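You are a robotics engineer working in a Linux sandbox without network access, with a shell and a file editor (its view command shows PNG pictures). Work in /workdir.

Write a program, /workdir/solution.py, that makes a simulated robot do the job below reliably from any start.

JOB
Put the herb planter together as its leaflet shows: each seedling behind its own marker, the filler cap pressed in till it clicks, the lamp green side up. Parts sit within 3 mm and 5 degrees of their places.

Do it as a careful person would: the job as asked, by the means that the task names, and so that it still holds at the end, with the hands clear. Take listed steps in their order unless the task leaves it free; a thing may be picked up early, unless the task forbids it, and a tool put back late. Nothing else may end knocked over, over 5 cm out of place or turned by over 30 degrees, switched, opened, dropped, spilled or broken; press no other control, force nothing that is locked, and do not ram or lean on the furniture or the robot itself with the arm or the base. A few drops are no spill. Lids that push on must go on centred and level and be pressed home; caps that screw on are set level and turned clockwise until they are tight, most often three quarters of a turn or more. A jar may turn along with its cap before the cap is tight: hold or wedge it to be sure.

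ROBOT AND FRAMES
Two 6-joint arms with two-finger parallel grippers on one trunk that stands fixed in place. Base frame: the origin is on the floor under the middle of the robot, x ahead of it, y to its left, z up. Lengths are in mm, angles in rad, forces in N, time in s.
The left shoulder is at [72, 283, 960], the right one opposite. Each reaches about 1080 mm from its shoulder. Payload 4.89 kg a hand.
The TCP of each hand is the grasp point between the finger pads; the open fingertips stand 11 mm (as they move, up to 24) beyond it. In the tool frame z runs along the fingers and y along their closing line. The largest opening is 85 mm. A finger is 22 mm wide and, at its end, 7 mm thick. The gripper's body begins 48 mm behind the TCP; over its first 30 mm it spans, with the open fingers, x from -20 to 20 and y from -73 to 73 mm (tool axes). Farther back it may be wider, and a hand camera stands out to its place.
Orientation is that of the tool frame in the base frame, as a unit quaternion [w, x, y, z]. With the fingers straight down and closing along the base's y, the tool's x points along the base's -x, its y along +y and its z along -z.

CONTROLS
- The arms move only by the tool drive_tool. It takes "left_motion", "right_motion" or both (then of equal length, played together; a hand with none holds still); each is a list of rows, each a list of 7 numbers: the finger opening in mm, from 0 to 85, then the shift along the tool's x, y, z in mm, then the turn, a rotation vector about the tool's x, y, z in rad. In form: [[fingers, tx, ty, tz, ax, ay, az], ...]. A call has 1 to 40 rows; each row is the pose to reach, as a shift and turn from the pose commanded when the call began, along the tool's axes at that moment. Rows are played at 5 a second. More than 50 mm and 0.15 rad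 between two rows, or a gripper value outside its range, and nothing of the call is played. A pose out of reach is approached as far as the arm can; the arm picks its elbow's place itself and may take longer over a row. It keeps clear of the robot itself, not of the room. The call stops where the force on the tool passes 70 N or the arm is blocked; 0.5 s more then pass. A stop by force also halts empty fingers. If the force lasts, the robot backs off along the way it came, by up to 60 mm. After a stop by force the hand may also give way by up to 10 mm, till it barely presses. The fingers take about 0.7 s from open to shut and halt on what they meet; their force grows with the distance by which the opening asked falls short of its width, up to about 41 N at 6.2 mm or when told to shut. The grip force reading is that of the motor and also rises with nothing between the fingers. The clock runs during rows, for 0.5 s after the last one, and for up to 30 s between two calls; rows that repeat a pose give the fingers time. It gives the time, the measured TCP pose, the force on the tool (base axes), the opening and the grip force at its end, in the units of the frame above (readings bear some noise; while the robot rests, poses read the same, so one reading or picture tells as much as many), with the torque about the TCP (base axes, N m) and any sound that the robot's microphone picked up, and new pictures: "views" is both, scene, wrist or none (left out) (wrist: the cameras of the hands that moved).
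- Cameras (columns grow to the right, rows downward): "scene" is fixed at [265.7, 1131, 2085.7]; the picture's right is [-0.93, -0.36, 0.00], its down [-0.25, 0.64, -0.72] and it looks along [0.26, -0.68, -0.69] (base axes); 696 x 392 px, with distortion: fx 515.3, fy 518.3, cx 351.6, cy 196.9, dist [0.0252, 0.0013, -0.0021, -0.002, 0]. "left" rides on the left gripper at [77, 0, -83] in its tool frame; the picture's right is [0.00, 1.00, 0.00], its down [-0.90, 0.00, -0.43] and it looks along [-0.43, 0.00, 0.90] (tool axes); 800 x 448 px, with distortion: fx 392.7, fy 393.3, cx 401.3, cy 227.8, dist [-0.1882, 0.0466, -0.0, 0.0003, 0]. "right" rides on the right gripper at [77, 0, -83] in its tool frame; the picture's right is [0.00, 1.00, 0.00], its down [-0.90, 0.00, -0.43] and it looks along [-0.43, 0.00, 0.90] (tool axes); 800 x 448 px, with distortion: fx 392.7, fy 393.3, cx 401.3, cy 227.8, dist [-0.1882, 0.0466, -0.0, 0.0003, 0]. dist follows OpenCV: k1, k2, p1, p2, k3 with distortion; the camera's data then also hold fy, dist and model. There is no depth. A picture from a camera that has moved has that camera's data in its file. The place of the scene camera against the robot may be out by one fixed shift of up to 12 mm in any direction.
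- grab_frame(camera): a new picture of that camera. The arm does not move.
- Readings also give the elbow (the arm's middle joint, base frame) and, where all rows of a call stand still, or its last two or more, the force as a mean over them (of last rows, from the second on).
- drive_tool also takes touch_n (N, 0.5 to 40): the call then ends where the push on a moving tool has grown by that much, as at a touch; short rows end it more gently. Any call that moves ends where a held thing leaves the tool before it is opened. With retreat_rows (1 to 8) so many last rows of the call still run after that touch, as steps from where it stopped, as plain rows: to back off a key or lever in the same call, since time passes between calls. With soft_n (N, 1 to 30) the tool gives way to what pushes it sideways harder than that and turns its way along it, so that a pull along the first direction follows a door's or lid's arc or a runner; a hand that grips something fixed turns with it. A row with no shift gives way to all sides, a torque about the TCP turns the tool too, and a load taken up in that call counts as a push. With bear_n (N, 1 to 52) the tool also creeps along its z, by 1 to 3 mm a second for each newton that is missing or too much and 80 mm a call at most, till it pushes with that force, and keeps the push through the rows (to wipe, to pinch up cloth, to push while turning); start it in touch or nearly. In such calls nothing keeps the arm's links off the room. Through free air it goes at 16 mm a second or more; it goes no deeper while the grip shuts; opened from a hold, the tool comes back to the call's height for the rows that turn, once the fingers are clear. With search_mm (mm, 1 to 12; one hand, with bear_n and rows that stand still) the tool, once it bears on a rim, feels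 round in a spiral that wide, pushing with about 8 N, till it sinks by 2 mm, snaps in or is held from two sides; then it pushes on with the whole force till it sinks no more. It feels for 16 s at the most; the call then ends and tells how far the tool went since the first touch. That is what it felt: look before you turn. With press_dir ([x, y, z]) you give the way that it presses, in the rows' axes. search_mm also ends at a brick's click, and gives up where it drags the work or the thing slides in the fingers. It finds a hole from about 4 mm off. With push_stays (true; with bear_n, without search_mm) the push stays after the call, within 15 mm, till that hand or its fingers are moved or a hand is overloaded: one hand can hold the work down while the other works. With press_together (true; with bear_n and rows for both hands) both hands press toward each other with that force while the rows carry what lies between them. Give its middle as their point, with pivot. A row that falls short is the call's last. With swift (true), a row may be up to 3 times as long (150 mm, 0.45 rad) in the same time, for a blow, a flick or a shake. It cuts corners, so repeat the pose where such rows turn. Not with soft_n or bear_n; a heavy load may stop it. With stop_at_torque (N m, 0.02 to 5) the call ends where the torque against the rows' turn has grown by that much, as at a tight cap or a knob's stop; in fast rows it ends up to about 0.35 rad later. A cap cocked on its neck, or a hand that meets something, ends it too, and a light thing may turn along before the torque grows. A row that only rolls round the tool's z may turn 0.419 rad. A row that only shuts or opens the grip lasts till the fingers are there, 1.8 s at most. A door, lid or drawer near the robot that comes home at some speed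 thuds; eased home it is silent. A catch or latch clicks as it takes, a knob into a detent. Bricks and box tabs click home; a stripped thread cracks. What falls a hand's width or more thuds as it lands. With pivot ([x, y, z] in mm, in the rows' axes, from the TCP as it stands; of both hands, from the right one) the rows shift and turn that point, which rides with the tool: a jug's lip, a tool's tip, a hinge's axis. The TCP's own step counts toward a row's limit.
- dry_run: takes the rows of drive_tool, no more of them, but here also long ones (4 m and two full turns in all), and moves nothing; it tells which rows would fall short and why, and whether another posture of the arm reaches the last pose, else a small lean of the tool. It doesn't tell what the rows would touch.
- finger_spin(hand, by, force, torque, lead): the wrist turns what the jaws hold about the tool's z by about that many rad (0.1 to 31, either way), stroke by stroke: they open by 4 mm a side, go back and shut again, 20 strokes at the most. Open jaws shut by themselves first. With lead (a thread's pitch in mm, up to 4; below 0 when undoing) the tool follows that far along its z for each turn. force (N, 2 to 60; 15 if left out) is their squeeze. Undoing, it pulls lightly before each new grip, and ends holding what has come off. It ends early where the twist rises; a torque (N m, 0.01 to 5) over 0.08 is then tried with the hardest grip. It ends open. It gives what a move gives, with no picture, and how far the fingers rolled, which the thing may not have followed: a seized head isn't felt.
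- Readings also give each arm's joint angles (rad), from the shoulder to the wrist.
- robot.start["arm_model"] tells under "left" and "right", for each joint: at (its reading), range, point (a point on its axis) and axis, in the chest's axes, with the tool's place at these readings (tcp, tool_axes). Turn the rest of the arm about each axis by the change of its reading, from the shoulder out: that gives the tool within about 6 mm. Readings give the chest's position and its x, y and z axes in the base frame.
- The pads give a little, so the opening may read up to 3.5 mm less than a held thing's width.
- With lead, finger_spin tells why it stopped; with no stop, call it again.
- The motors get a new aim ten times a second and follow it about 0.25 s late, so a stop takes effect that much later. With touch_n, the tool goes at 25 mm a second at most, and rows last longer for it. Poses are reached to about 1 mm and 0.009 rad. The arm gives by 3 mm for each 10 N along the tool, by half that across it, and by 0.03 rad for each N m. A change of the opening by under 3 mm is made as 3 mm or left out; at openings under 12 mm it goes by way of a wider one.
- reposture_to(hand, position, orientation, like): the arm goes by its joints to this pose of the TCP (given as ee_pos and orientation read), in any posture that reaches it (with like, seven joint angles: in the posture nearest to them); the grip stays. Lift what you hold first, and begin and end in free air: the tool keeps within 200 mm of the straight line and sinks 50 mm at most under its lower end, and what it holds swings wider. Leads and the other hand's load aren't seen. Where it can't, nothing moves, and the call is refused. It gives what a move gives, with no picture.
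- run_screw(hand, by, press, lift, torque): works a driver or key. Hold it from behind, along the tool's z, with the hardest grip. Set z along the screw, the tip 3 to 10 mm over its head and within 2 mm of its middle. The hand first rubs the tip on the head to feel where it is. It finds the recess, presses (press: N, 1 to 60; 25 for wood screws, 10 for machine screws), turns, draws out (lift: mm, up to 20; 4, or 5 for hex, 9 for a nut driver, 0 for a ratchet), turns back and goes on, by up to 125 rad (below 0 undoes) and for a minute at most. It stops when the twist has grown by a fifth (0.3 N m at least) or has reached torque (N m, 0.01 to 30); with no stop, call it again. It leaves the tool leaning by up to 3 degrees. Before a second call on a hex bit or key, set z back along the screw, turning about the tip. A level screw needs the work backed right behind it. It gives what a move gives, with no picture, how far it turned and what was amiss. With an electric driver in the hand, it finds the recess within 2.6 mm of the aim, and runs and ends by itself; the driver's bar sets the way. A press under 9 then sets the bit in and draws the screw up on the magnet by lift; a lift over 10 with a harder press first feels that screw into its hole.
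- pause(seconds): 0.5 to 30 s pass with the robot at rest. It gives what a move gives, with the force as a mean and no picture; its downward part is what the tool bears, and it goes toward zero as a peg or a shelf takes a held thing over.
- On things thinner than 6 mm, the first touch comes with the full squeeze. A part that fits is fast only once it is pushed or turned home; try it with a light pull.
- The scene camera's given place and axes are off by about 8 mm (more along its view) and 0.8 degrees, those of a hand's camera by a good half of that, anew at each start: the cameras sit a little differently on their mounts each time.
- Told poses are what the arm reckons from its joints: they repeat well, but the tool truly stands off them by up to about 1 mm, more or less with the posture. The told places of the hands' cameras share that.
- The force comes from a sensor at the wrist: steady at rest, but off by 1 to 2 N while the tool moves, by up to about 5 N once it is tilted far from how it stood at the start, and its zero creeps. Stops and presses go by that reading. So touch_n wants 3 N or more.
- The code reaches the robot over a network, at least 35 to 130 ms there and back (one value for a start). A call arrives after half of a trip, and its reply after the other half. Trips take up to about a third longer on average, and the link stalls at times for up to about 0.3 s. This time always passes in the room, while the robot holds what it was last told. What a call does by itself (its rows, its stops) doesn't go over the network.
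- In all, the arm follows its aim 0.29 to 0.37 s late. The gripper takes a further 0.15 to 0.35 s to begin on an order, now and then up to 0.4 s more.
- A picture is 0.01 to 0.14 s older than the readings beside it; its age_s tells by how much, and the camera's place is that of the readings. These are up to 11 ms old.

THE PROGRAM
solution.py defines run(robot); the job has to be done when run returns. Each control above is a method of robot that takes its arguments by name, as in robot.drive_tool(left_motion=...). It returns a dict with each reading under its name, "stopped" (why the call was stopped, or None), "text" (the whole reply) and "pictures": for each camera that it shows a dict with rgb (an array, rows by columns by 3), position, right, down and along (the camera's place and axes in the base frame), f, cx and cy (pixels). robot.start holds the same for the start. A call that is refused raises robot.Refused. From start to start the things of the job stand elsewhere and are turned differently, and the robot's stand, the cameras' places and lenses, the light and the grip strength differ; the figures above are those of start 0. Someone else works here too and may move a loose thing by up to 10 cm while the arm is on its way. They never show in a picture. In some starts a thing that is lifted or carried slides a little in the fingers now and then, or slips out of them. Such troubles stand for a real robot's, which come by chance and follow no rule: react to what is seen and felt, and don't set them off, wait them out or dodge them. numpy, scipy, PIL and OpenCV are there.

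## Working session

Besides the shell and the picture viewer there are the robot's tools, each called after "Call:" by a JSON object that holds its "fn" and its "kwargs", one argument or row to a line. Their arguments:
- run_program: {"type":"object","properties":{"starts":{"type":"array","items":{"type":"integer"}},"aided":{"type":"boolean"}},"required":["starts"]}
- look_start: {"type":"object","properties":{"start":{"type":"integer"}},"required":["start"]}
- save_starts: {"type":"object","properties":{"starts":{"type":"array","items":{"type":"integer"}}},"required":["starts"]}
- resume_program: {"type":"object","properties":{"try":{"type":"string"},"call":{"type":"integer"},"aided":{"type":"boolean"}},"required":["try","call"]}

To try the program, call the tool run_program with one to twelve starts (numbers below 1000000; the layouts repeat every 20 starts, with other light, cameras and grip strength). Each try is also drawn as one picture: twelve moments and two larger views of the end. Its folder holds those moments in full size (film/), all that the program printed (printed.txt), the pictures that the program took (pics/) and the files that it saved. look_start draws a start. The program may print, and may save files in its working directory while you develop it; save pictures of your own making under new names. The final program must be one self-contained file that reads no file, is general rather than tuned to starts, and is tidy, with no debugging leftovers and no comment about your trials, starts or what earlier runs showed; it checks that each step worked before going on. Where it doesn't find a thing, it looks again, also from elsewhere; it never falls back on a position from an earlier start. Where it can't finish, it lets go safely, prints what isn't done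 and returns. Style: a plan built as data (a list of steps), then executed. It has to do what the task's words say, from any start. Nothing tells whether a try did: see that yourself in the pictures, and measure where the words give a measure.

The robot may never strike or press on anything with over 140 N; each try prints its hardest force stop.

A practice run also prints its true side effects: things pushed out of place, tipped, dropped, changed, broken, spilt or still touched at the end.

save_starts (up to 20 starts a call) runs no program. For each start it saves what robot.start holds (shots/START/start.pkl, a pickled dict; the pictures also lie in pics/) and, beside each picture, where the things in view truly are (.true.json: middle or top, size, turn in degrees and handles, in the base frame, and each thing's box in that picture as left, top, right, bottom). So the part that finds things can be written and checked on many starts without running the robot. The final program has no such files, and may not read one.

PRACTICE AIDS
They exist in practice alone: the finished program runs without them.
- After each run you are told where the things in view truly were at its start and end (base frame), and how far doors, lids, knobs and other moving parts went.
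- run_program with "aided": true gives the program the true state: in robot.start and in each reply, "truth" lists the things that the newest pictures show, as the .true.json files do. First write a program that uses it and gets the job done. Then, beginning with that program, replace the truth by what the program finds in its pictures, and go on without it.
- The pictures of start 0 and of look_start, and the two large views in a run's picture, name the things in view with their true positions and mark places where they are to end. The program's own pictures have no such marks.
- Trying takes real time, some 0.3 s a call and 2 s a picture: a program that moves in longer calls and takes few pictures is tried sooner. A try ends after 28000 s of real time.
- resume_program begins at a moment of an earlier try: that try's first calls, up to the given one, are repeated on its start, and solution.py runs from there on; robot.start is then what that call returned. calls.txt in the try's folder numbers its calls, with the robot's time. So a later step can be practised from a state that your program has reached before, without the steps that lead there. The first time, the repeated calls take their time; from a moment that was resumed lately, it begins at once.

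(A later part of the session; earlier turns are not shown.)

```bash
cd /workdir; grep -v ' view \|searched' runs/029_start201/trace.txt | cut -c1-220 | awk '/STATE.*net cup/{f=1} f' | sed -n 1,170p
```

```text
  51.8  263 STATE 69 net cup for the mint
  54.2  263 FETCH cup [674.06 329.35 813.22] left cost 7.7 ((0, 0, -5), 0, 56, 7) tilt 0 slack 301 roll 41
  54.4  277   fit#139 cup [39] [675.12 329.36 812.79] d [ 1.06  0.02 -0.42] [-0.  0. -0.] e0.72 c0.98 n67 
  54.4  282   call 73 left {'touch_n': 5} [675.5, 330.2, 820.5] F [-0.3, 0.0, -0.1] w 68.0 68.5 0.1 
  54.4  283   call 74 left {} [675.5, 330.2, 820.7] F [0.2, 0.0, -0.2] w 68.0 68.5 0.2 
  54.5  283   fit#140 cup [39, 40] [675.09 329.46 812.73] d [-0.03  0.09 -0.06] [-0. -0. -0.] e0.74 c0.96 n141 
  54.6  286   call 76 left {} [674.7, 329.8, 821.3] F [-0.2, -0.5, 2.5] w 48.5 51.5 14.5 
  54.6  288   fit#141 cup [41] [ 0.38 -0.58  7.87] d [ 0.33 -0.58 -0.29] [ 0.04  0.27 -0.  ] e0.74 c0.92 n74 HAND
  55.5  294   OFF call 78 left aim [802.99 -21.56 928.13] off [ 0.21  0.46 -2.03] [ 0.28 -0.12 -0.04]
  55.7  295   fit#177 cup [42, 43] [ 0.24 -0.56  8.01] d [ 0.18 -0.56 -0.16] [-0.14 -0.03  0.  ] e0.78 c0.75 n148 HAND
  56.7  295   fit#213 deck [42, 43] [789.16  49.62 834.88] d [-1.37 -0.35 -1.32] [ 0.09 -0.04 -0.2 ] e0.90 c0.99 n303 
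  56.8  297   fit#214 cup [42, 44] [ 0.2  -0.57  8.04] d [ 0.15 -0.57 -0.12] [-0.13 -0.03  0.  ] e0.79 c0.81 n148 HAND
  57.8  297   fit#250 deck [42, 44] [789.18  49.59 834.91] d [ 0.02 -0.03  0.03] [ 0.09 -0.04  0.  ] e0.92 c0.99 n305 
  57.8  301   call 82 left {'touch_n': 5} [801.7, -22.2, 901.7] F [-0.5, -0.5, 0.3] w 48.5 51.2 14.2 
  57.8  307   call 86 left {'touch_n': 5} [801.5, -22.4, 892.1] F [0.0, -0.2, 0.3] w 48.5 51.2 14.1 
  57.8  309   call 87 left {'touch_n': 5} [801.8, -22.5, 862.1] F [0.1, -0.2, 0.1] w 48.5 51.2 14.3 
  57.8  311   call 88 left {'touch_n': 5} [801.3, -22.4, 856.0] F [0.1, -0.4, 0.1] w 48.5 51.2 13.6 
  57.8  311 LOWERED cup left -0.4 early 3.5 side [ 0.08 -0.44] tool [ 0. -0. -1.] roll 7
  57.8  313   call 89 left {} [801.3, -22.4, 856.0] F [0.2, -0.6, 0.1] w 68.0 68.0 0.0 
  57.9  314   fit#251 cup [45] [800.98 -23.3  844.38] d [ 0.08 -0.84 -0.42] [0.02 0.51 0.  ] e0.79 c0.86 n63 
  57.9  314 STATE 90 net cup for the dill
  59.7  314 FETCH cup [748.84 329.42 813.09] left cost 7.8 ((0, 0, -5), 0, 56, 7) tilt 0 slack 228 roll 41
  59.8  321   fit#252 cup [46] [749.82 329.35 812.54] d [ 0.98 -0.07 -0.56] [-0.  0.  0.] e0.72 c0.98 n63 
  59.9  326   call 93 left {'touch_n': 5} [750.0, 329.1, 821.6] F [-0.3, 0.3, -0.2] w 68.0 68.0 0.0 
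  59.9  327   call 94 left {} [750.0, 329.1, 821.6] F [-0.5, 0.1, -0.2] w 68.0 68.0 0.0 
  60.0  327   fit#253 cup [46, 47] [750.12 329.42 812.59] d [0.3  0.07 0.05] [-0.  0. -0.] e0.77 c0.99 n139 
  60.0  329   call 95 left {} [750.1, 329.1, 822.0] F [-0.3, 0.4, 2.6] w 48.5 51.2 13.8 
  60.1  331   fit#254 cup [48] [ 0.05 -0.54  9.04] d [ 0.31 -0.54  0.02] [ 0.08  0.22 -0.  ] e0.74 c0.98 n74 HAND
  61.2  340   fit#290 cup [49, 50] [-0.2  -0.46  9.39] d [ 0.07 -0.46  0.38] [ 0.37  0.14 -0.  ] e0.74 c0.81 n146 HAND
  62.2  340   fit#326 deck [49, 50] [789.1   49.88 834.61] d [-0.07  0.28 -0.29] [ 0.08 -0.07  0.02] e0.96 c0.87 n247 
  62.3  343   call 100 left {'touch_n': 5} [801.2, 50.3, 902.5] F [-0.4, 0.1, -0.1] w 48.5 51.2 15.1 
  62.3  348   call 103 left {'touch_n': 5} [801.2, 50.3, 892.2] F [0.0, -0.2, 0.5] w 48.5 51.2 15.3 
  62.3  350   call 104 left {'touch_n': 5} [801.3, 50.3, 862.7] F [-0.4, 0.8, 0.0] w 48.5 51.2 15.1 
  62.3  352   call 105 left {'touch_n': 5} [801.5, 50.2, 856.2] F [0.0, 0.0, 0.1] w 48.5 51.2 15.2 
  62.3  352 LOWERED cup left -0.2 early 2.4 side [ 0.33 -0.08] tool [ 0.01 -0.   -1.  ] roll -28
  62.3  354   call 106 left {} [801.4, 50.2, 856.2] F [-0.4, -0.2, 0.0] w 68.0 68.8 0.1 
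  62.4  356   fit#327 cup [51] [801.27  49.5  844.35] d [ 0.18 -0.32 -0.28] [0.14 0.35 0.  ] e0.81 c0.86 n63 
  62.4  356 STATE 107 net cup for the sage
  63.2  356 FETCH cup [1012.59  384.34  805.11] left cost 12.6 ((0, 0, -5), 0, 56, 7) tilt 10 slack 14 roll -6
  63.4  361   fit#328 cup [52] [1013.71  383.96  804.64] d [ 1.12 -0.38 -0.47] [ 0.    0.01 -0.  ] e0.72 c0.92 n85 
  63.4  366   call 110 left {'touch_n': 5} [1011.1, 384.6, 813.4] F [-0.3, -0.1, 0.3] w 68.0 68.8 0.1 
  63.4  367   call 111 left {} [1011.1, 384.6, 813.2] F [-0.2, -0.1, 0.6] w 68.0 68.8 0.1 
  63.5  367   fit#329 cup [52, 53] [1013.91  383.94  804.51] d [ 0.2  -0.02 -0.13] [0.01 0.01 0.  ] e0.74 c0.70 n175 
  63.5  371   call 113 left {} [1011.1, 383.6, 813.7] F [-0.7, 0.0, 2.9] w 48.5 52.5 17.8 
  63.6  372   fit#330 cup [54] [-1.15 -0.67  9.21] d [ 0.03 -0.67  0.36] [ 0.07 -0.69 -0.01] e0.63 c0.26 n78 HAND
  64.1  372 PRINT net cup for the sage: the cup has left the left hand
  64.1  375   call 115 left {} [1011.7, 383.5, 872.7] F [-0.2, 0.1, -0.6] w 68.0 68.8 0.2 
  64.2  376 HUNT cup [1014.24  383.53  864.18]
  64.6  393   fit#366 cup [56, 57, 58] [1013.35  384.29  865.05] d [-0.9   0.76  0.87] [-2.88  0.07  0.02] e0.22 c0.15 n274 
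  64.6  393 LOSE cup [1014.24  383.53  864.18]
  64.9  393   fit#367 cup [56, 57, 58] [1013.6   383.57  804.21] d [ 1.58 -1.08 -1.15] [0.   0.08 0.  ] e0.85 c0.78 n262 
  64.9  393 HUNTED cup [1013.6   383.57  804.21] [ 0. -0.  1.] []
  64.9  393 STATE 119 net cup for the sage
  65.6  393 FETCH cup [1013.6   383.57  804.21] left cost 13.0 ((0, 0, -5), 0, 56, 7) tilt 10 slack 12 roll -6
  65.8  400   fit#368 cup [59] [1013.61  383.6   804.31] d [0.01 0.04 0.1 ] [-0.    0.01 -0.  ] e0.74 c0.92 n85 
  65.8  404   call 122 left {'touch_n': 5} [1011.0, 384.0, 812.0] F [0.6, -0.1, 0.1] w 68.0 68.5 0.1 
  65.8  406   call 123 left {} [1011.0, 384.0, 812.2] F [0.5, -0.2, 0.2] w 68.0 68.5 0.2 
  65.9  406   fit#369 cup [59, 60] [1013.56  383.6   804.41] d [-0.05 -0.    0.1 ] [-0.    0.01  0.  ] e0.41 c0.58 n175 
  65.9  408   call 124 left {} [1011.0, 384.0, 812.1] F [0.1, -0.1, 0.1] w 48.5 48.3 0.0 
  66.0  409   fit#370 cup [61] [-1.32  0.04  7.98] d [-0.1   0.04 -0.24] [-0.02 -0.05  0.  ] e0.14 c0.41 n83 HAND
  67.1  416   fit#406 cup [62, 63] [-1.74  0.63  7.76] d [-0.52  0.63 -0.45] [ 0.06 -0.5  -0.01] e0.25 c0.28 n173 HAND
  68.0  416 PRINT net cup for the sage: the cup has left the left hand
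  68.0  419   call 128 left {} [799.7, 124.0, 912.6] F [-0.4, -0.9, 0.2] w 68.0 68.5 0.1 
  68.0  420 HUNT cup [801.55 122.21 904.6 ]
  68.5  435   fit#442 deck [65, 66, 67] [789.45  49.54 834.32] d [ 0.35 -0.34 -0.29] [-0.04 -0.05 -0.  ] e0.98 c0.88 n423 
  68.6  435   fit#443 dill seedling [65, 66, 67] [749.47 254.72 824.91] d [-0.04  0.3  -0.25] [-0. -0.  0.] e0.78 c0.99 n168 
  68.7  435   fit#444 mint seedling [65, 66, 67] [824.63 254.72 824.39] d [ 0.28  0.23 -0.56] [ 0. -0.  0.] e0.74 c0.87 n172 
  68.8  435   fit#445 cup [65, 66, 67] [800.74 121.54 904.39] d [-0.81 -0.67 -0.21] [ 0.01 -3.02 -0.03] e0.22 c0.10 n246 
  68.8  435 LOSE cup [801.55 122.21 904.6 ]
  69.4  435   fit#449 float [65, 66, 67] [758.45 169.57 861.22] d [ 0.6 -0.1  1. ] [-0.07  0.51 -0.  ] e0.89 c0.96 n60 
  69.5  435   fit#450 cup [65, 66, 67] [801.61  49.62 844.4 ] d [0.17 0.12 0.07] [-0.23  0.33 -0.  ] e0.87 c0.77 n200 
  69.6  435   fit#451 cup [65, 66, 67] [800.99 -23.23 844.44] d [-0.2  -0.73  0.06] [0.03 0.01 0.  ] e0.86 c0.74 n195 
  80.3  435   fit#463 cup [65, 66, 67] [801.54  49.59 844.35] d [-1.02  2.64  5.99] [-0.51  0.22  0.  ] e0.84 c0.79 n202 
  80.4  435   fit#464 cup [65, 66, 67] [800.99 -23.23 844.45] d [-1.57  1.82  6.08] [-0.33 -0.35  0.  ] e0.87 c0.70 n195 
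 154.2  435   fit#471 cup [65, 66, 67] [801.55  49.64 844.38] d [1.37 0.03 3.35] [-4.25 14.5  -0.1 ] e0.85 c0.79 n200 
 154.3  435   fit#472 cup [65, 66, 67] [801.6   49.64 844.38] d [ 0.71 -0.87  3.36] [ 6.99 12.72 -0.08] e0.88 c0.83 n200 
 154.4  435   fit#473 cup [65, 66, 67] [801.61  49.63 844.37] d [-0.95  0.06  3.35] [14.41 -0.13  0.03] e0.85 c0.77 n201 
 154.5  435   fit#474 cup [65, 66, 67] [801.57  49.6  844.36] d [-0.99  0.77  3.34] [-15.41   0.22   0.06] e0.85 c0.79 n201 
 154.6  435   fit#475 cup [65, 66, 67] [800.94 -23.23 844.45] d [0.04 0.88 3.42] [-7.73 12.52 -0.12] e0.83 c0.70 n195 
 154.6  435   fit#476 cup [65, 66, 67] [801.62  49.62 844.38] d [-1.47 -2.37  3.36] [ 10.17 -10.15  -0.  ] e0.85 c0.83 n203 
 154.9  470   OFF call 133 left aim [ 500.  500. 1100.] off [ 0.1 -0.9  3. ] [0.34 0.11 0.11]
 164.1  492   fit#500 cup [72, 73] [879.09 -34.31 780.57] d [-0.03  0.75  0.67] [ 0.77  4.49 -1.81] e0.64 c0.70 n22 
 164.8  524   fit#502 cup [74, 75, 76] [878.79 -34.19 779.99] d [-0.3   0.13 -0.58] [-0.46  1.45 -2.71] e0.19 c0.02 n238 
 179.2  524   fit#503 cup [68, 69, 70] [801.67 -22.68 846.35] d [ 4.67  0.78 -3.02] [ 0.12 -0.53  0.  ] e0.95 c0.64 n179 
 179.3  524   fit#504 cup [69, 70] [802.67  50.5  846.17] d [-7.83 -7.04  7.8 ] [ 0.04 -0.49  0.  ] e0.94 c0.57 n142 
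 179.3  524   fit#505 cup [69, 70] [802.58  50.19 846.32] d [ 5.58  6.14 -3.05] [-0.03 -0.34  0.  ] e0.94 c0.57 n142 
 179.4  524   fit#506 cup [68, 69, 70] [801.64 -22.72 841.58] d [-8.86 -8.27  3.22] [ 6.28 -9.85  0.  ] e0.63 c0.58 n96 
 179.7  524   fit#510 cup [69, 70] [822.65  65.04 823.16] d [-2.3   2.05 -0.74] [-1.03 -0.42  4.44] e0.63 c0.94 n24 
 196.7  524   fit#511 cup [72, 73] [800.87 -23.26 844.14] d [-5.13  5.24  5.78] [-0.15 -0.41  0.  ] e0.89 c0.61 n141 
 196.9  524   fit#514 cup [72, 73] [800.51 -23.2  844.32] d [ 8.01 -3.7  -5.04] [-0.04 -0.22  0.  ] e0.88 c0.59 n144 
 239.2  602   fit#542 cup [78, 79, 80, 81] [801.79 -23.05 846.4 ] d [ 0.29  4.9  -2.97] [ 0.51 -0.06  0.  ] e0.85 c0.94 n237 
 239.3  602   fit#543 cup [78, 79, 80, 81] [801.65 -22.82 836.37] d [ 0.15  0.63 -1.99] [ 0.05 -0.26  0.  ] e0.68 c0.72 n194 
 239.4  602   fit#544 cup [78, 79, 80, 81] [802.5   50.34 846.11] d [ 1.    6.29 -3.25] [ 0.26 -0.03  0.  ] e0.80 c0.95 n190 
 239.6  602   fit#545 cup [78, 79, 80, 81] [801.37 -23.14 841.8 ] d [-4.63 -8.69  3.43] [10.03 -6.06  0.  ] e0.60 c0.58 n123 
 239.8  602   fit#547 cup [79, 80, 81] [802.31  50.6  836.11] d [ 0.81  2.05 -2.26] [ 0.59 -0.01  0.  ] e0.58 c0.75 n153 
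 275.5  602   fit#550 cup [84, 85, 86, 87] [801.33  49.76 844.34] d [-4.67  6.26  5.98] [-0.29 -0.23  0.  ] e0.90 c0.70 n266 
 275.6  602   fit#551 cup [84, 85, 86, 87] [801.35  49.78 844.33] d [ 4.35 -2.72 -5.04] [-0.22 -0.17  0.  ] e0.88 c0.70 n269 
 275.8  602   fit#553 cup [84, 85, 86, 87] [800.76 -23.25 844.19] d [-0.74  5.25  5.82] [-0.27 -0.22  0.  ] e0.90 c0.63 n201 
 275.9  602   fit#554 cup [84, 85, 86, 87] [800.82 -23.23 844.18] d [ 3.82 -3.73 -5.19] [-0.25 -0.2   0.  ] e0.92 c0.63 n202 
 276.3  602 HUNTED cup [801.65 -22.82 836.37] [ 0.  0. -1.] []
 276.3  602 STATE 157 net cup for the sage
 286.7  602 DETOUR cup 241.51751221660524 (array([687.67,  36.58, 779.9 ]), array([ 0.84, -0.49,  0.22]))
 286.7  602 FETCH cup [801.65 -22.82 836.37] left cost 241.5 ((0, 0, -38), 0, 39, 6) tilt 120 slack 70 roll 66
 287.0  644   OFF call 159 left aim [826.15  48.14 918.  ] off [ 0.35 -0.14 -2.1 ] [ 0.15  0.19 -0.13]
 287.1  644   fit#558 cup [89] [801.43 -22.73 835.9 ] d [-0.22  0.09 -0.47] [0.23 0.1  0.  ] e0.47 c0.14 n62 
 287.1  644 PRINT net cup for the sage: the cup is not where it was
 287.1  644 HUNT cup [801.65 -22.82 836.37]
 287.2  654   call 161 left {} [500.2, 499.2, 1102.1] F [0.3, -0.3, -0.2] w 62.0 62.4 0.1 
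 287.2  654   OFF call 161 left aim [ 500.  500. 1100.] off [ 0.2 -0.8  2.1] [0.23 0.11 0.34]
 287.8  672   fit#559 deck [90, 91, 92] [790.18  49.9  836.33] d [0.73 0.36 2.01] [ 0.02 -0.04 -0.04] e0.98 c1.00 n451 
 288.0  672   fit#560 cup [90, 91, 92] [801.43 -22.55 836.38] d [-0.22  0.27  0.01] [1.59 1.26 0.01] e0.56 c0.64 n183 
 288.1  672   fit#561 cup [90, 91, 92] [802.35  50.2  846.42] d [0.17 0.35 0.08] [-0.32  0.75  0.  ] e0.82 c0.86 n180 
 288.2  672   fit#562 cup [90, 91, 92] [801.63 -22.76 846.26] d [-0.25 -0.61 -0.05] [0.26 0.2  0.  ] e0.95 c0.85 n118 
 288.2  672 HUNTED cup [801.43 -22.55 836.38] [-0.02  0.03 -1.  ] []
 288.2  672 STATE 164 net cup for the sage
 299.9  672 DETOUR cup 240.86125946909272 (array([688.4 ,  63.82, 779.9 ]), array([0.84, 0.49, 0.22]))
 299.9  672 FETCH cup [801.43 -22.55 836.38] right cost 240.9 ((0, 0, -38), 0, 39, 6) tilt 120 slack 67 roll 85
 300.1  690   fit#563 cup [93] [801.18 -22.39 835.82] d [-0.24  0.16 -0.56] [-0.38  0.31  0.02] e0.54 c0.74 n61 
 300.1  695   call 167 right {'touch_n': 5} [794.4, -11.4, 883.3] F [-4.2, 0.5, -0.1] w 62.0 62.1 0.1 
 300.1  696   call 168 right {} [794.3, -11.2, 883.4] F [-4.3, 1.1, 0.0] w 62.0 62.1 0.0 
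 300.2  696   fit#564 cup [93, 94] [800.96 -22.74 835.76] d [-0.47 -0.18 -0.62] [-0.81  0.47  0.03] e0.48 c0.78 n120 
 300.2  698   call 169 right {} [794.3, -11.2, 883.3] F [-4.1, 1.1, -0.2] w 35.0 35.2 0.1 
 300.3  700   fit#565 cup [95] [-32.23  -0.25  37.45] d [ 0.53 -0.25  1.15] [0.06 0.59 0.1 ] e0.30 c0.85 n34 HAND
 301.0  716   call 173 right {'touch_n': 5} [645.7, 40.4, 787.8] F [-2.6, 1.3, 1.1] w 35.0 35.2 0.1 
 301.0  718   call 175 right {'touch_n': 5} [645.6, 40.4, 783.7] F [-2.6, 1.6, 0.9] w 35.0 35.2 0.1 
 301.0  718 LOWERED cup left -0.3 early 0.0 side [-0.02 -0.09] tool [ 0.63  0.28 -0.73] roll 3
 301.0  721   call 176 right {} [645.6, 40.4, 783.7] F [-2.3, 1.8, 1.0] w 62.0 62.1 0.1 
 301.0  722 HUNT cup [688.25  63.93 779.45]
 301.7  747   fit#601 deck [97, 98, 99] [789.46  49.9  834.29] d [-0.72  0.   -2.04] [-0.05 -0.02 -0.04] e0.92 c0.84 n486 
 301.8  747   fit#602 sage seedling [97, 98, 99] [674.45 255.06 824.82] d [ 0.1   0.57 -0.34] [-0.  0. -0.] e0.69 c0.99 n139 
 301.9  747   fit#603 cup [97, 98, 99] [689.91  63.22 777.16] d [ 1.66 -0.71 -2.29] [ 1.14 -0.86 -2.41] e0.12 c0.10 n229 
 301.9  747 LOSE cup [688.25  63.93 779.45]
 302.4  747   fit#604 float [97, 98, 99] [758.77 169.95 861.12] d [ 0.74 -0.13  0.94] [ 0.06  0.53 -0.  ] e0.82 c0.96 n50 
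 302.4  747   fit#605 cup [97, 98, 99] [801.68  49.96 844.15] d [ 0.23  0.11 -0.15] [ 0.05 -0.12  0.  ] e0.92 c0.84 n184 
 302.5  747   fit#606 cup [97, 98, 99] [801.03 -22.95 844.2 ] d [-0.08 -0.81 -0.16] [ 0.34 -0.16  0.  ] e0.93 c0.66 n126 
 312.3  747   fit#615 cup [97, 98, 99] [801.6   49.9  844.17] d [-4.4   3.    5.81] [-0.15 -0.43  0.  ] e0.90 c0.84 n184 
 312.4  747   fit#616 cup [97, 98, 99] [801.62  49.91 844.18] d [ 4.62 -1.49 -5.18] [-0.13 -0.35  0.  ] e0.92 c0.74 n186 
 312.7  747   fit#619 cup [97, 98, 99] [798.9  -21.99 838.53] d [0.78 0.67 3.64] [ 1.6  11.04 -5.69] e0.62 c0.86 n53 
 388.0  747   fit#625 cup [97, 98, 99] [801.6   50.05 844.11] d [-0.84  0.32  3.09] [-12.81   7.47   0.02] e0.91 c0.72 n184 
 388.1  747   fit#626 cup [97, 98, 99] [800.71  50.02 840.84] d [ 1.58  0.46 -0.19] [-1.83  1.64 -0.36] e0.59 c0.72 n97 
 388.3  747   fit#628 cup [97, 98, 99] [800.77  51.17 841.74] d [-0.2  -0.76  0.71] [ 0.62  1.45 -0.16] e0.57 c0.62 n95 
 388.4  747   fit#629 cup [97, 98, 99] [801.7   49.97 844.14] d [-1.64  0.7   3.12] [14.23 -4.38  0.15] e0.92 c0.86 n184 
 388.5  747   fit#630 cup [97, 98, 99] [801.62  50.   844.14] d [-1.72  0.98  3.12] [-14.48  -4.11  -0.06] e0.90 c0.86 n183 
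 388.6  783   OFF call 182 left aim [ 500.  500. 1100.] off [-0.8 -0.7  3. ] [0.46 0.11 0.11]
 416.7  805   fit#658 cup [100, 101, 102] [801.77 -22.59 846.22] d [ 4.77  0.87 -3.15] [ 0.17 -0.42  0.  ] e0.95 c0.77 n174 
 416.8  805   fit#659 cup [101, 102] [802.65  50.4  846.19] d [-7.85 -7.14  7.83] [-0.04 -0.35  0.  ] e0.94 c0.62 n142 
 416.9  805   fit#660 cup [101, 102] [802.3   50.39 846.36] d [ 5.3   1.84 -3.01] [-0.09 -0.32  0.  ] e0.94 c0.64 n143 
 417.0  805   fit#661 cup [100, 101, 102] [801.07 -22.86 842.02] d [-9.43 -8.41  3.66] [  5.72 -10.1    0.  ] e0.60 c0.58 n100 
 417.1  805   fit#663 cup [101, 102] [809.19  56.54 829.17] d [ 2.48  3.6  -5.73] [-2.71  4.69 -0.01] e0.66 c0.97 n31 
 417.3  805   fit#665 cup [101, 102] [822.35  64.82 823.51] d [-2.59  1.83 -0.39] [-0.28 -1.17  4.42] e0.63 c0.94 n24 
 437.0  805   fit#666 cup [104, 105] [800.99 -23.11 844.23] d [-5.01  5.39  5.86] [-0.14 -0.46  0.  ] e0.91 c0.71 n138 
 437.1  805   fit#668 cup [104, 105] [800.64 -23.07 844.39] d [ 8.14 -3.57 -4.98] [-0.05 -0.23  0.  ] e0.88 c0.69 n144 
 437.6  840   OFF call 190 left aim [ 500.  500. 1100.] off [-1.2 -0.7  1.6] [0.34 0.   0.11]
 481.7  885   fit#697 cup [107, 108, 109, 110] [801.76 -23.2  846.57] d [ 0.26  4.75 -2.8 ] [ 0.37 -0.12  0.  ] e0.86 c0.94 n235 
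 481.8  885   fit#698 cup [107, 108, 109, 110] [802.45  50.03 846.33] d [ 0.95  5.98 -3.03] [ 0.35 -0.16  0.  ] e0.79 c0.95 n191 
 481.9  885   fit#699 cup [107, 108, 109, 110] [801.55 -23.09 836.62] d [ 0.05  0.37 -1.75] [-0.29 -0.11  0.  ] e0.66 c0.62 n194 
 482.0  885   fit#700 cup [108, 109, 110] [802.24  50.15 836.33] d [ 0.74  1.6  -2.03] [-0.11 -0.63  0.  ] e0.59 c0.75 n156 
 482.3  885   fit#702 cup [107, 108, 109, 110] [801.37 -22.83 846.25] d [-4.63 -8.38  7.89] [-0.03 -0.51  0.  ] e0.69 c0.89 n236 
 520.7  885   fit#705 cup [113, 114, 115, 116] [801.44  50.03 844.68] d [-4.56  6.53  6.31] [-0.41 -0.54  0.  ] e0.87 c0.73 n267 
 520.9  885   fit#706 cup [113, 114, 115, 116] [800.69 -22.82 844.64] d [-0.81  5.68  6.27] [-0.49 -0.37  0.  ] e0.90 c0.78 n204 
 521.0  885   fit#707 cup [113, 114, 115, 116] [801.38  50.02 844.66] d [ 4.38 -2.48 -4.71] [-0.38 -0.35  0.  ] e0.86 c0.75 n268 
 521.3  885   fit#709 cup [113, 114, 115, 116] [800.78 -22.8  844.6 ] d [ 3.78 -3.3  -4.77] [-0.5  -0.41  0.  ] e0.89 c0.78 n204 
 521.7  885 HUNTED cup [801.55 -23.09 836.62] [ 0.   -0.01 -1.  ] []
 533.7  885 DETOUR cup 241.24089337388534 (array([687.67,  63.89, 779.9 ]), array([0.84, 0.49, 0.22]))
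 533.7  885 FETCH cup [801.55 -23.09 836.62] right cost 241.2 ((0, 0, -38), 0, 39, 6) tilt 120 slack 66 roll -58
 533.9  928   call 206 right {} [829.0, -92.1, 918.8] F [0.3, -1.5, -1.0] w 62.0 62.1 0.1 
 534.0  928   fit#713 cup [118] [802.32 -23.1  836.06] d [ 0.76 -0.02 -0.56] [-0.2   0.08 -0.  ] e0.57 c0.74 n62 
 534.0  933   call 208 right {'touch_n': 5} [807.9, -36.3, 882.6] F [0.8, -1.7, -1.0] w 62.0 62.1 0.1 
 534.0  934   call 209 right {} [807.9, -36.3, 882.6] F [0.8, -1.5, -1.0] w 62.0 62.1 0.1 
 534.2  934   fit#714 cup [118, 119] [802.31 -22.93 835.63] d [-0.    0.17 -0.43] [ 0.35 -0.32  0.  ] e0.54 c0.62 n124 
```

View /workdir/v/sf.png

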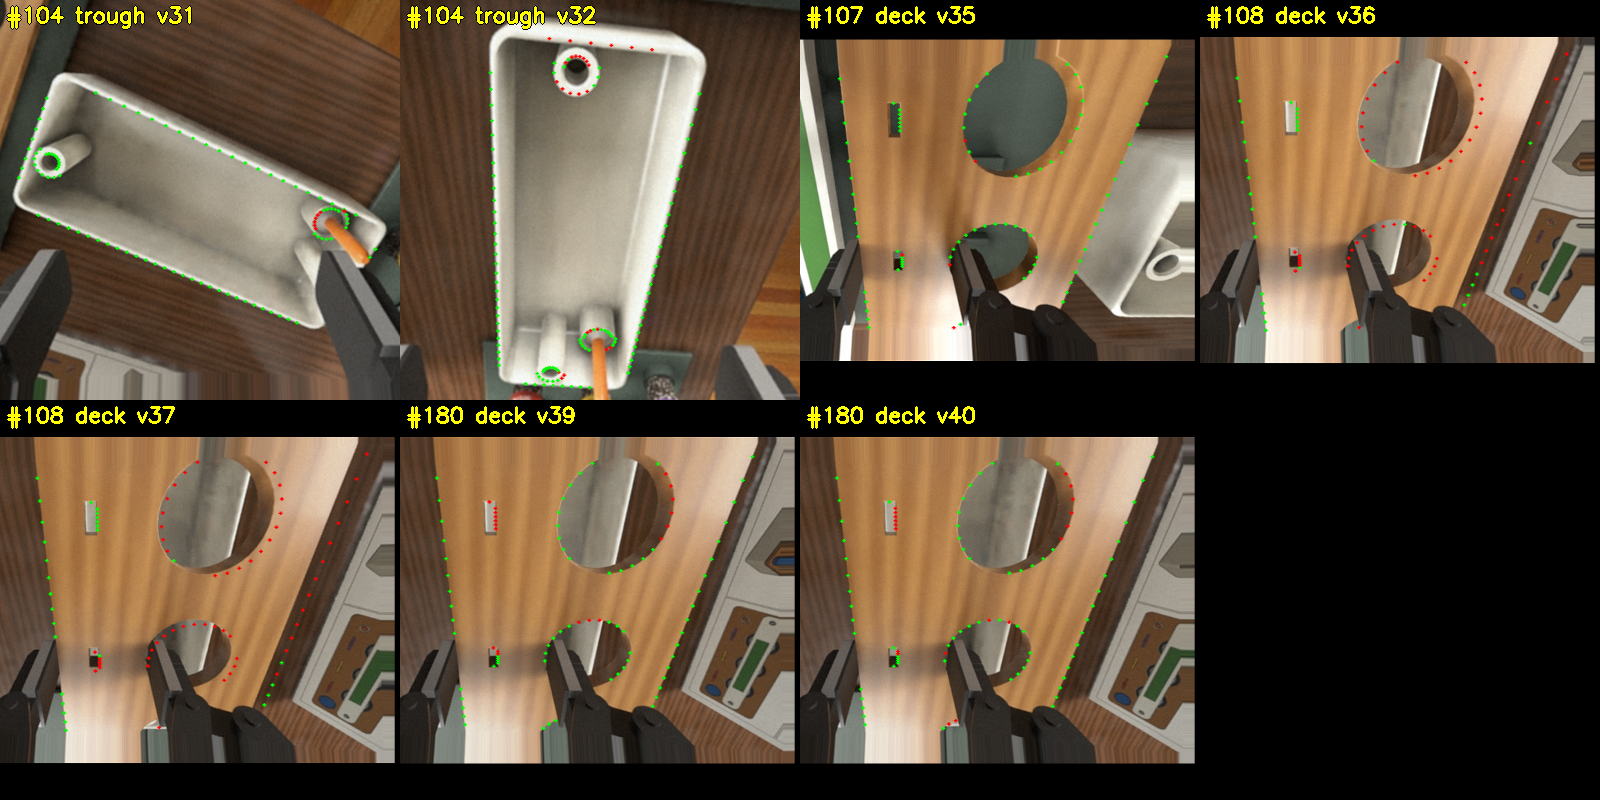

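```bash
cd /workdir; for d in runs/0{1[5-9],2[0-9]}_*; do [ -f $d/trace.txt ] || continue; n=$(grep -c 'STATE' $d/trace.txt); s=$(grep -c 'SLIDE' $d/trace.txt); echo "$d states=$n slides=$s"; grep 'left the tool' $d/trace.txt | grep -v "w [0-9.]* [1-9][0-9.]* [0-9.]* .*closing" | cut -c1-170 | head -4; done
```

```text
runs/015_start15 states=0 slides=0
runs/015_start19 states=0 slides=0
runs/015_start6 states=0 slides=0
runs/016_start19 states=2 slides=0
runs/016_start6 states=2 slides=0
runs/017_start19 states=1 slides=0
   0.5   call 39 right {} [790.0, -238.9, 925.5] F [-0.2, -0.1, -0.4] w 0.0 7.3 1.8 {'stopped': 'stopped in row 6 (right hand): the held thing left the tool; the commande
runs/018_start19 states=0 slides=0
   0.7   call 70 right {} [825.7, -191.7, 882.6] F [0.2, 0.2, -0.4] w 0.0 0.0 20.7 {'stopped': 'stopped in row 5 (right hand): the held thing left the tool; the commanded
   1.1   call 88 right {} [825.5, -192.4, 894.1] F [0.1, 0.4, -0.8] w 0.0 0.0 22.1 {'stopped': 'stopped in row 5 (right hand): the held thing left the tool; the commanded
runs/019_start15 states=5 slides=0
  33.8   call 54 left {} [675.6, 280.0, 823.0] F [-0.5, 0.2, 0.6] w 52.0 53.2 3.2 {'stopped': 'stopped in row 4 (left hand): the held thing left the tool; the commanded p
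  37.6   call 87 left {} [825.8, 280.3, 824.6] F [-0.1, 0.3, 0.7] w 52.0 56.0 0.0 {'stopped': 'stopped in row 4 (left hand): the held thing left the tool; the commanded p
  37.6   call 88 left {} [825.4, 280.4, 852.4] F [-0.2, 0.5, -0.1] w 52.0 60.1 1.1 {'stopped': 'stopped in row 3 (left hand): the held thing left the tool; the commanded 
runs/019_start6 states=7 slides=0
  42.6   call 127 left {'touch_n': 4} [802.3, 0.6, 873.9] F [-0.8, 0.0, 1.6] w 32.5 32.8 1.3 {'stopped': 'stopped in row 8 (left hand): the held thing left the tool; the 
runs/020_start12 states=0 slides=0
  32.8   call 53 left {} [750.2, 155.5, 838.6] F [0.6, 0.0, -0.5] w 30.0 30.8 2.4 {'stopped': 'stopped in row 4 (left hand): the held thing left the tool; the commanded p
runs/020_start26 states=1 slides=0
runs/020_start39 states=2 slides=0
runs/020_start59 states=2 slides=0
runs/020_start6 states=4 slides=0
runs/021_start100 states=36 slides=0
 407.3  996   call 220 left {'touch_n': 5} [801.8, -0.7, 911.4] F [0.3, 1.5, 2.5] w 30.0 30.4 2.7 {'stopped': 'stopped in row 4 (left hand): the held thing left the tool;
runs/021_start101 states=16 slides=0
  84.1  293   call 76 left {} [802.3, 49.6, 917.8] F [-0.2, -0.4, 0.3] w 48.5 48.4 0.0 {'stopped': 'stopped in row 32 (left hand): the held thing left the tool; the comma
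  84.1  293 PRINT net cup for the dill: the left arm was stopped in row 32 (left hand): the held thing left the tool; the commanded pose is now the measured one
runs/021_start102 states=24 slides=0
 262.9  550   call 133 left {} [674.0, 255.5, 837.9] F [-0.2, -0.7, -0.6] w 30.0 30.4 0.2 {'stopped': 'stopped in row 4 (left hand): the held thing left the tool; the com
 266.4  622   call 166 left {} [748.5, 255.5, 837.7] F [0.0, -0.2, -0.1] w 30.0 30.8 2.7 {'stopped': 'stopped in row 4 (left hand): the held thing left the tool; the comm
runs/021_start103 states=18 slides=0
 299.9  709   call 152 left {} [674.4, 305.4, 836.3] F [0.1, -0.2, 0.2] w 30.0 30.4 0.7 {'stopped': 'stopped in row 4 (left hand): the held thing left the tool; the comma
 339.6 1199   call 268 left {'touch_n': 5} [806.5, 181.0, 910.6] F [0.8, -1.4, 1.3] w 30.0 29.0 3.3 {'stopped': 'stopped in row 8 (left hand): the held thing left the too
runs/021_start104 states=18 slides=0
 229.0  530   call 124 left {} [673.9, 154.6, 836.8] F [0.7, 0.7, 0.2] w 30.0 33.6 1.4 {'stopped': 'stopped in row 4 (left hand): the held thing left the tool; the comman
runs/021_start105 states=1 slides=0
runs/021_start109 states=16 slides=0
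runs/021_start111 states=15 slides=0
  79.3  286   call 75 left {} [802.0, 0.6, 969.5] F [0.1, -1.3, 0.3] w 48.5 47.1 0.0 {'stopped': 'stopped in row 20 (left hand): the held thing left the tool; the command
  79.3  286 PRINT net cup for the dill: the left arm was stopped in row 20 (left hand): the held thing left the tool; the commanded pose is now the measured one
  96.1  402   call 112 left {'touch_n': 5} [803.8, 73.1, 911.5] F [1.4, -1.1, 3.2] w 30.0 30.3 2.8 {'stopped': 'stopped in row 6 (left hand): the held thing left the tool
 134.6  690   call 160 left {} [957.1, 57.8, 783.3] F [-0.2, -0.5, 0.1] w 30.0 30.3 0.2 {'stopped': 'stopped in row 4 (left hand): the held thing left the tool; the comma
runs/021_start112 states=2 slides=0
runs/021_start113 states=1 slides=0
runs/021_start116 states=15 slides=0
runs/021_start119 states=16 slides=0
 183.5  587   call 164 left {} [815.5, 151.6, 875.3] F [-0.3, 0.8, 0.4] w 30.0 30.7 2.1 {'stopped': 'stopped in row 4 (left hand): the held thing left the tool; the comma
 187.4  666   call 189 left {} [945.8, 110.5, 786.1] F [1.8, -0.1, -0.2] w 30.0 33.5 0.0 {'stopped': 'stopped in row 4 (left hand): the held thing left the tool; the comm
runs/022_start100 states=24 slides=1
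  47.8  197   call 45 right {} [758.3, -21.2, 918.3] F [0.1, -0.1, 0.5] w 0.0 38.1 1.4 {'stopped': 'stopped in row 23 (right hand): the held thing left the tool; the comm
  47.8  197 PRINT deck onto the trough: the right arm was stopped in row 23 (right hand): the held thing left the tool; the commanded pose is now the measured one
runs/022_start101 states=19 slides=0
runs/022_start102 states=18 slides=0
  57.5  422   call 143 left {} [749.3, 255.3, 834.3] F [0.2, -0.2, -0.1] w 30.0 30.8 2.3 {'stopped': 'stopped in row 4 (left hand): the held thing left the tool; the comm
  61.6  464   call 163 left {} [824.8, 255.4, 832.8] F [0.3, -0.3, -0.4] w 30.0 30.4 0.1 {'stopped': 'stopped in row 4 (left hand): the held thing left the tool; the comm
runs/022_start119 states=18 slides=1
  56.1  428   call 150 left {} [817.5, 263.7, 834.5] F [0.4, -0.1, 2.4] w 30.0 25.2 15.2 {'stopped': 'stopped in row 4 (left hand): the held thing left the tool; the comm
runs/023_start119 states=0 slides=0
runs/024_start119 states=0 slides=0
runs/025_start119 states=0 slides=0
runs/026_start119 states=0 slides=0
runs/027_start119 states=0 slides=0
runs/028_start119 states=0 slides=0
runs/029_start201 states=17 slides=2
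runs/029_start202 states=18 slides=0
  51.2  359   call 120 left {} [676.4, 254.5, 834.2] F [0.0, 0.6, 0.7] w 31.5 32.4 1.5 {'stopped': 'stopped in row 4 (left hand): the held thing left the tool; the comman
  55.7  422   call 144 left {} [751.1, 254.5, 834.6] F [0.7, 0.5, 0.3] w 31.5 34.0 4.8 {'stopped': 'stopped in row 4 (left hand): the held thing left the tool; the comman
  55.7  425   call 145 left {} [751.1, 254.6, 834.0] F [0.4, 0.5, -0.1] w 31.5 32.4 0.8 {'stopped': 'stopped in row 4 (left hand): the held thing left the tool; the comma
runs/029_start204 states=18 slides=0
runs/029_start209 states=18 slides=0
runs/029_start213 states=18 slides=1
runs/029_start216 states=14 slides=1
```

```bash
cd /workdir; for d in runs/02[0-9]_*; do [ -f $d/printed.txt ] || continue; echo "== $d"; uniq -c $d/printed.txt | cut -c1-150 | head -7; done
```

```text
== runs/020_start12
      1 cup [675. 230.] [(50, 52.5, 7.4, ']')]
      1 cup [750. 230.] [(50, 52.5, 7.2, ']'), (46, 50.8, 19.0, ']'), (42, 49.2, 33.6, ']')]
      1 cup [772. 416.] [(50, 53.5, 11.0, ']'), (46, 52.0, 23.7, ']'), (42, 50.8, 35.3, ']'), (0, 50.8, 36.0, ']')]
      1 sage seedling [675. 155.] [(30, 30.5, 2.2, ']')]
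      1 dill seedling [750. 155.] [(30, 30.8, 1.8, ']'), (26, 28.0, 7.5, ']'), (22, 24.8, 11.0, ']')]
      1 mint seedling [825. 156.] [(30, 30.8, 2.4, ']'), (26, 28.0, 6.8, ']'), (22, 24.8, 10.8, ']'), (0, 12.8, 28.2, ']')]
== runs/020_start26
      1 deck onto the trough the right arm was stopped on its way: out of reach
== runs/020_start39
      1 left post the right arm was stopped on its way: out of reach
== runs/020_start59
      1 left post the right arm was stopped on its way: out of reach
== runs/020_start6
      1 filler cap the right arm was stopped on its way: out of reach
== runs/021_start100
      4 net cup for the sage: the cup is not where it was
      1 net cup for the sage: the cup has slid in the fingers
      2 dill seedling: the dill seedling did not go in
      1 mint seedling: the mint seedling did not go in
      3 left post: the post did not go in
      4 right post: the post did not go in
      6 right post: there is no way to grip the post
== runs/021_start101
      1 net cup for the dill: the left arm was stopped in row 32 (left hand): the held thing left the tool; the commanded pose is now the measured one
      1 net cup for the dill: the cup has left the left hand
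      9 net cup for the sage: the cup is not where it was
      1 net cup for the sage: there is no way to grip the cup
      1 Not done: net cup for the sage; sage seedling; dill seedling; mint seedling; sage marker; dill marker; mint marker; filler cap into its hole; 
== runs/021_start102
      2 net cup for the sage: the cup is not where it was
      1 sage seedling: the sage seedling has slid in the fingers
      1 sage seedling: the sage seedling did not go in
      1 dill seedling: the dill seedling has slid in the fingers
      2 dill seedling: the dill seedling did not go in
      1 mint seedling: the mint seedling has left the left hand
      8 sage seedling: there is no way to grip the sage seedling
== runs/021_start103
      3 net cup for the sage: the cup is not where it was
      1 sage seedling: the sage seedling has slid in the fingers
      1 sage seedling: the sage seedling did not go in
      1 sage seedling: the sage seedling has left the left hand
      3 sage seedling: the deck is not where it was
      1 sage seedling: the sage seedling does not seem to sit right
      1 sage seedling: the sage seedling has left the left hand
== runs/021_start104
      1 net cup for the sage: the cup is not where it was
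      1 sage seedling: the sage seedling does not seem to sit right
      1 dill seedling: the dill seedling has slid in the fingers
      1 dill seedling: the dill seedling did not go in
      1 dill seedling: the dill seedling has left the left hand
      7 dill seedling: there is no way to grip the dill seedling
      1 Not done: dill seedling; mint seedling; sage marker; dill marker; mint marker; filler cap into its hole; filler cap pressed till it clicks; le
== runs/021_start105
== runs/021_start109
      1 find the parts: the pictures of the trough disagree
      2 net cup for the sage: the cup is not where it was
      1 net cup for the sage: there is no way to grip the cup
      2 net cup for the sage: the cup is not where it was
      1 net cup for the sage: there is no way to grip the cup
      4 net cup for the sage: the cup is not where it was
      1 Not done: net cup for the sage; sage seedling; dill seedling; mint seedling; sage marker; dill marker; mint marker; filler cap into its hole; 
== runs/021_start111
      1 net cup for the dill: the left arm was stopped in row 20 (left hand): the held thing left the tool; the commanded pose is now the measured one
      1 net cup for the dill: the cup has left the left hand
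      1 sage seedling: the sage seedling did not go in
      2 sage seedling: the sage seedling has left the left hand
      1 sage seedling: the deck is not where it was
      1 sage seedling: the sage seedling did not go in
      2 sage seedling: the sage seedling has left the left hand
== runs/021_start112
== runs/021_start113
== runs/021_start116
      7 net cup for the sage: the cup is not where it was
      1 net cup for the sage: the right arm was stopped in row 3 (right hand): the force on the tool passed its limit at 94 N (the readings are from a
      1 net cup for the sage: the right arm was stopped in row 3 (right hand): the force on the tool passed its limit at 90 N (the readings are from a
      1 net cup for the sage: the right arm was stopped in row 2 (right hand): the force on the tool passed its limit at 96 N (the readings are from a
      1 Not done: net cup for the sage; sage seedling; dill seedling; mint seedling; sage marker; dill marker; mint marker; filler cap into its hole; 
== runs/021_start119
      1 net cup for the mint: the cup is not where it was
      1 net cup for the mint: the cup has slid in the fingers
      1 sage seedling: the sage seedling has slid in the fingers
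      2 sage seedling: the sage seedling did not go in
      1 sage seedling: the sage seedling does not seem to sit right
      1 sage seedling: the sage seedling did not go in
      1 sage seedling: the sage seedling has left the left hand
== runs/022_start100
      1 deck onto the trough: the right arm was stopped in row 23 (right hand): the held thing left the tool; the commanded pose is now the measured o
      1 deck onto the trough: the deck has left the right hand
      3 net cup for the sage: the deck is not where it was
      1 dill marker: the dill marker has slid in the fingers
      1 The planter is done.
== runs/022_start101
      1 net cup for the sage: the hand met something on its way to the cup
      1 The planter is done.
== runs/022_start102
      1 The planter is done.
== runs/022_start119
      1 The planter is done.
== runs/023_start119
== runs/024_start119
== runs/025_start119
== runs/026_start119
== runs/027_start119
== runs/028_start119
== runs/029_start201
      2 net cup for the sage: the cup has left the left hand
      1 net cup for the sage: the cup is not where it was
      2 net cup for the sage: the cup does not come to lie handily
      1 net cup for the sage: the cup is not where it was
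      6 net cup for the sage: the cup does not come to lie handily
      1 Not done: net cup for the sage; sage seedling; dill seedling; mint seedling; sage marker; dill marker; mint marker; filler cap into its hole; 
== runs/029_start202
      1 The planter is done.
== runs/029_start204
      1 The planter is done.
== runs/029_start209
      1 The planter is done.
== runs/029_start213
      1 The planter is done.
== runs/029_start216
      1 deck onto the trough: the deck has slid in the fingers
      1 deck onto the trough: the deck does not sit right
     10 deck onto the trough: the trough is not where it was
      1 Not done: deck onto the trough; net cup for the mint; net cup for the dill; net cup for the sage; sage seedling; dill seedling; mint seedling;
```

```bash
cd /workdir; grep -H 'SLIDE' runs/0[2-9]*/trace.txt | cut -c1-150; echo; grep -h "w 31.5\|w 34.5\|w 38.0" runs/029_start20[249]/trace.txt runs/029_start213/trace.txt | grep -v touch_n | awk '{for(i=1;i<=NF;i++) if($i=="w") printf "%s:%s/%s ", $(i+1),$(i+2),$(i+3); if (++n%3==0) print ""}'; echo; grep -h "w 31.5" runs/029_start20[249]/trace.txt runs/029_start213/trace.txt | grep touch_n | awk '{for(i=1;i<=NF;i++) if($i=="w") printf "%s/%s ", $(i+2),$(i+3)}'
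```

```text
runs/022_start100/trace.txt: 157.9  940   SLIDE dill marker [-2.79 -0.83  8.59] [0.45 0.46 0.08]
runs/022_start119/trace.txt:  51.0  352   SLIDE sage seedling [-1.52  0.26  2.13] [ 0.2  -0.48  0.  ]
runs/029_start201/trace.txt:1885.2 2444   SLIDE cup [-6.47  0.27  4.38] [-0.07  1.07 -0.1 ]
runs/029_start201/trace.txt:5694.0 7305   SLIDE cup [-2.95  0.27  3.45] [-0.07 -1.19 -0.13]
runs/029_start213/trace.txt:  66.6  608   SLIDE mint marker [-1.31 -0.2   2.13] [ 0.13 -0.63  0.08]
runs/029_start216/trace.txt:  52.5  254   SLIDE deck [-0.31 -1.2   3.94] [ 0.47 -0.17  0.17]

38.0:38.0/0.1 34.5:34.8/0.4 31.5:32.4/1.5 
31.5:32.0/0.5 38.0:38.0/0.1 34.5:34.8/0.0 
31.5:34.0/4.8 31.5:32.4/0.8 31.5:32.4/0.8 
38.0:38.0/0.0 34.5:34.4/0.7 31.5:32.0/1.3 
38.0:38.4/0.1 34.5:34.7/0.4 31.5:31.7/2.5 
38.0:38.1/0.0 34.5:34.4/1.2 31.5:31.2/2.8 
38.0:38.1/0.1 34.5:35.2/0.0 31.5:32.0/1.7 
38.0:38.2/0.1 34.5:35.3/0.1 31.5:31.7/2.0 
38.0:38.5/0.1 34.5:34.6/0.6 31.5:32.0/1.9 
38.0:38.2/0.1 34.5:34.9/0.2 31.5:32.0/2.1 
38.0:38.0/0.1 34.5:35.2/0.1 31.5:32.0/1.2 
38.0:38.4/0.0 34.5:34.4/0.2 31.5:31.6/2.2 
38.0:38.0/0.1 34.5:34.4/0.0 31.5:32.0/1.9 

32.0/1.6 32.0/1.5 32.0/1.4 32.0/0.9 32.4/0.3 32.4/1.1 32.4/0.4 32.4/0.4 32.0/1.6 32.0/1.2 32.0/0.9 32.0/1.0 31.7/2.2 31.7/2.0 31.7/1.9 31.7/2.3 31.2/2.4 31.2/2.3 31.2/2.1 31.2/2.5 32.0/1.9 32.0/1.8 32.0/2.0 32.0/1.9 31.7/2.3 31.7/2.3 31.7/2.6 31.7/2.3 32.0/1.6 32.0/1.8 32.0/1.4 32.0/2.4 32.0/1.7 32.0/1.8 32.0/1.7 32.0/1.8 32.0/1.0 32.0/1.8 32.0/1.6 32.0/1.2 31.2/1.8 31.2/1.7 31.2/2.1 31.2/2.2 32.0/0.9 32.0/1.6 32.0/1.9 32.0/1.6 
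```

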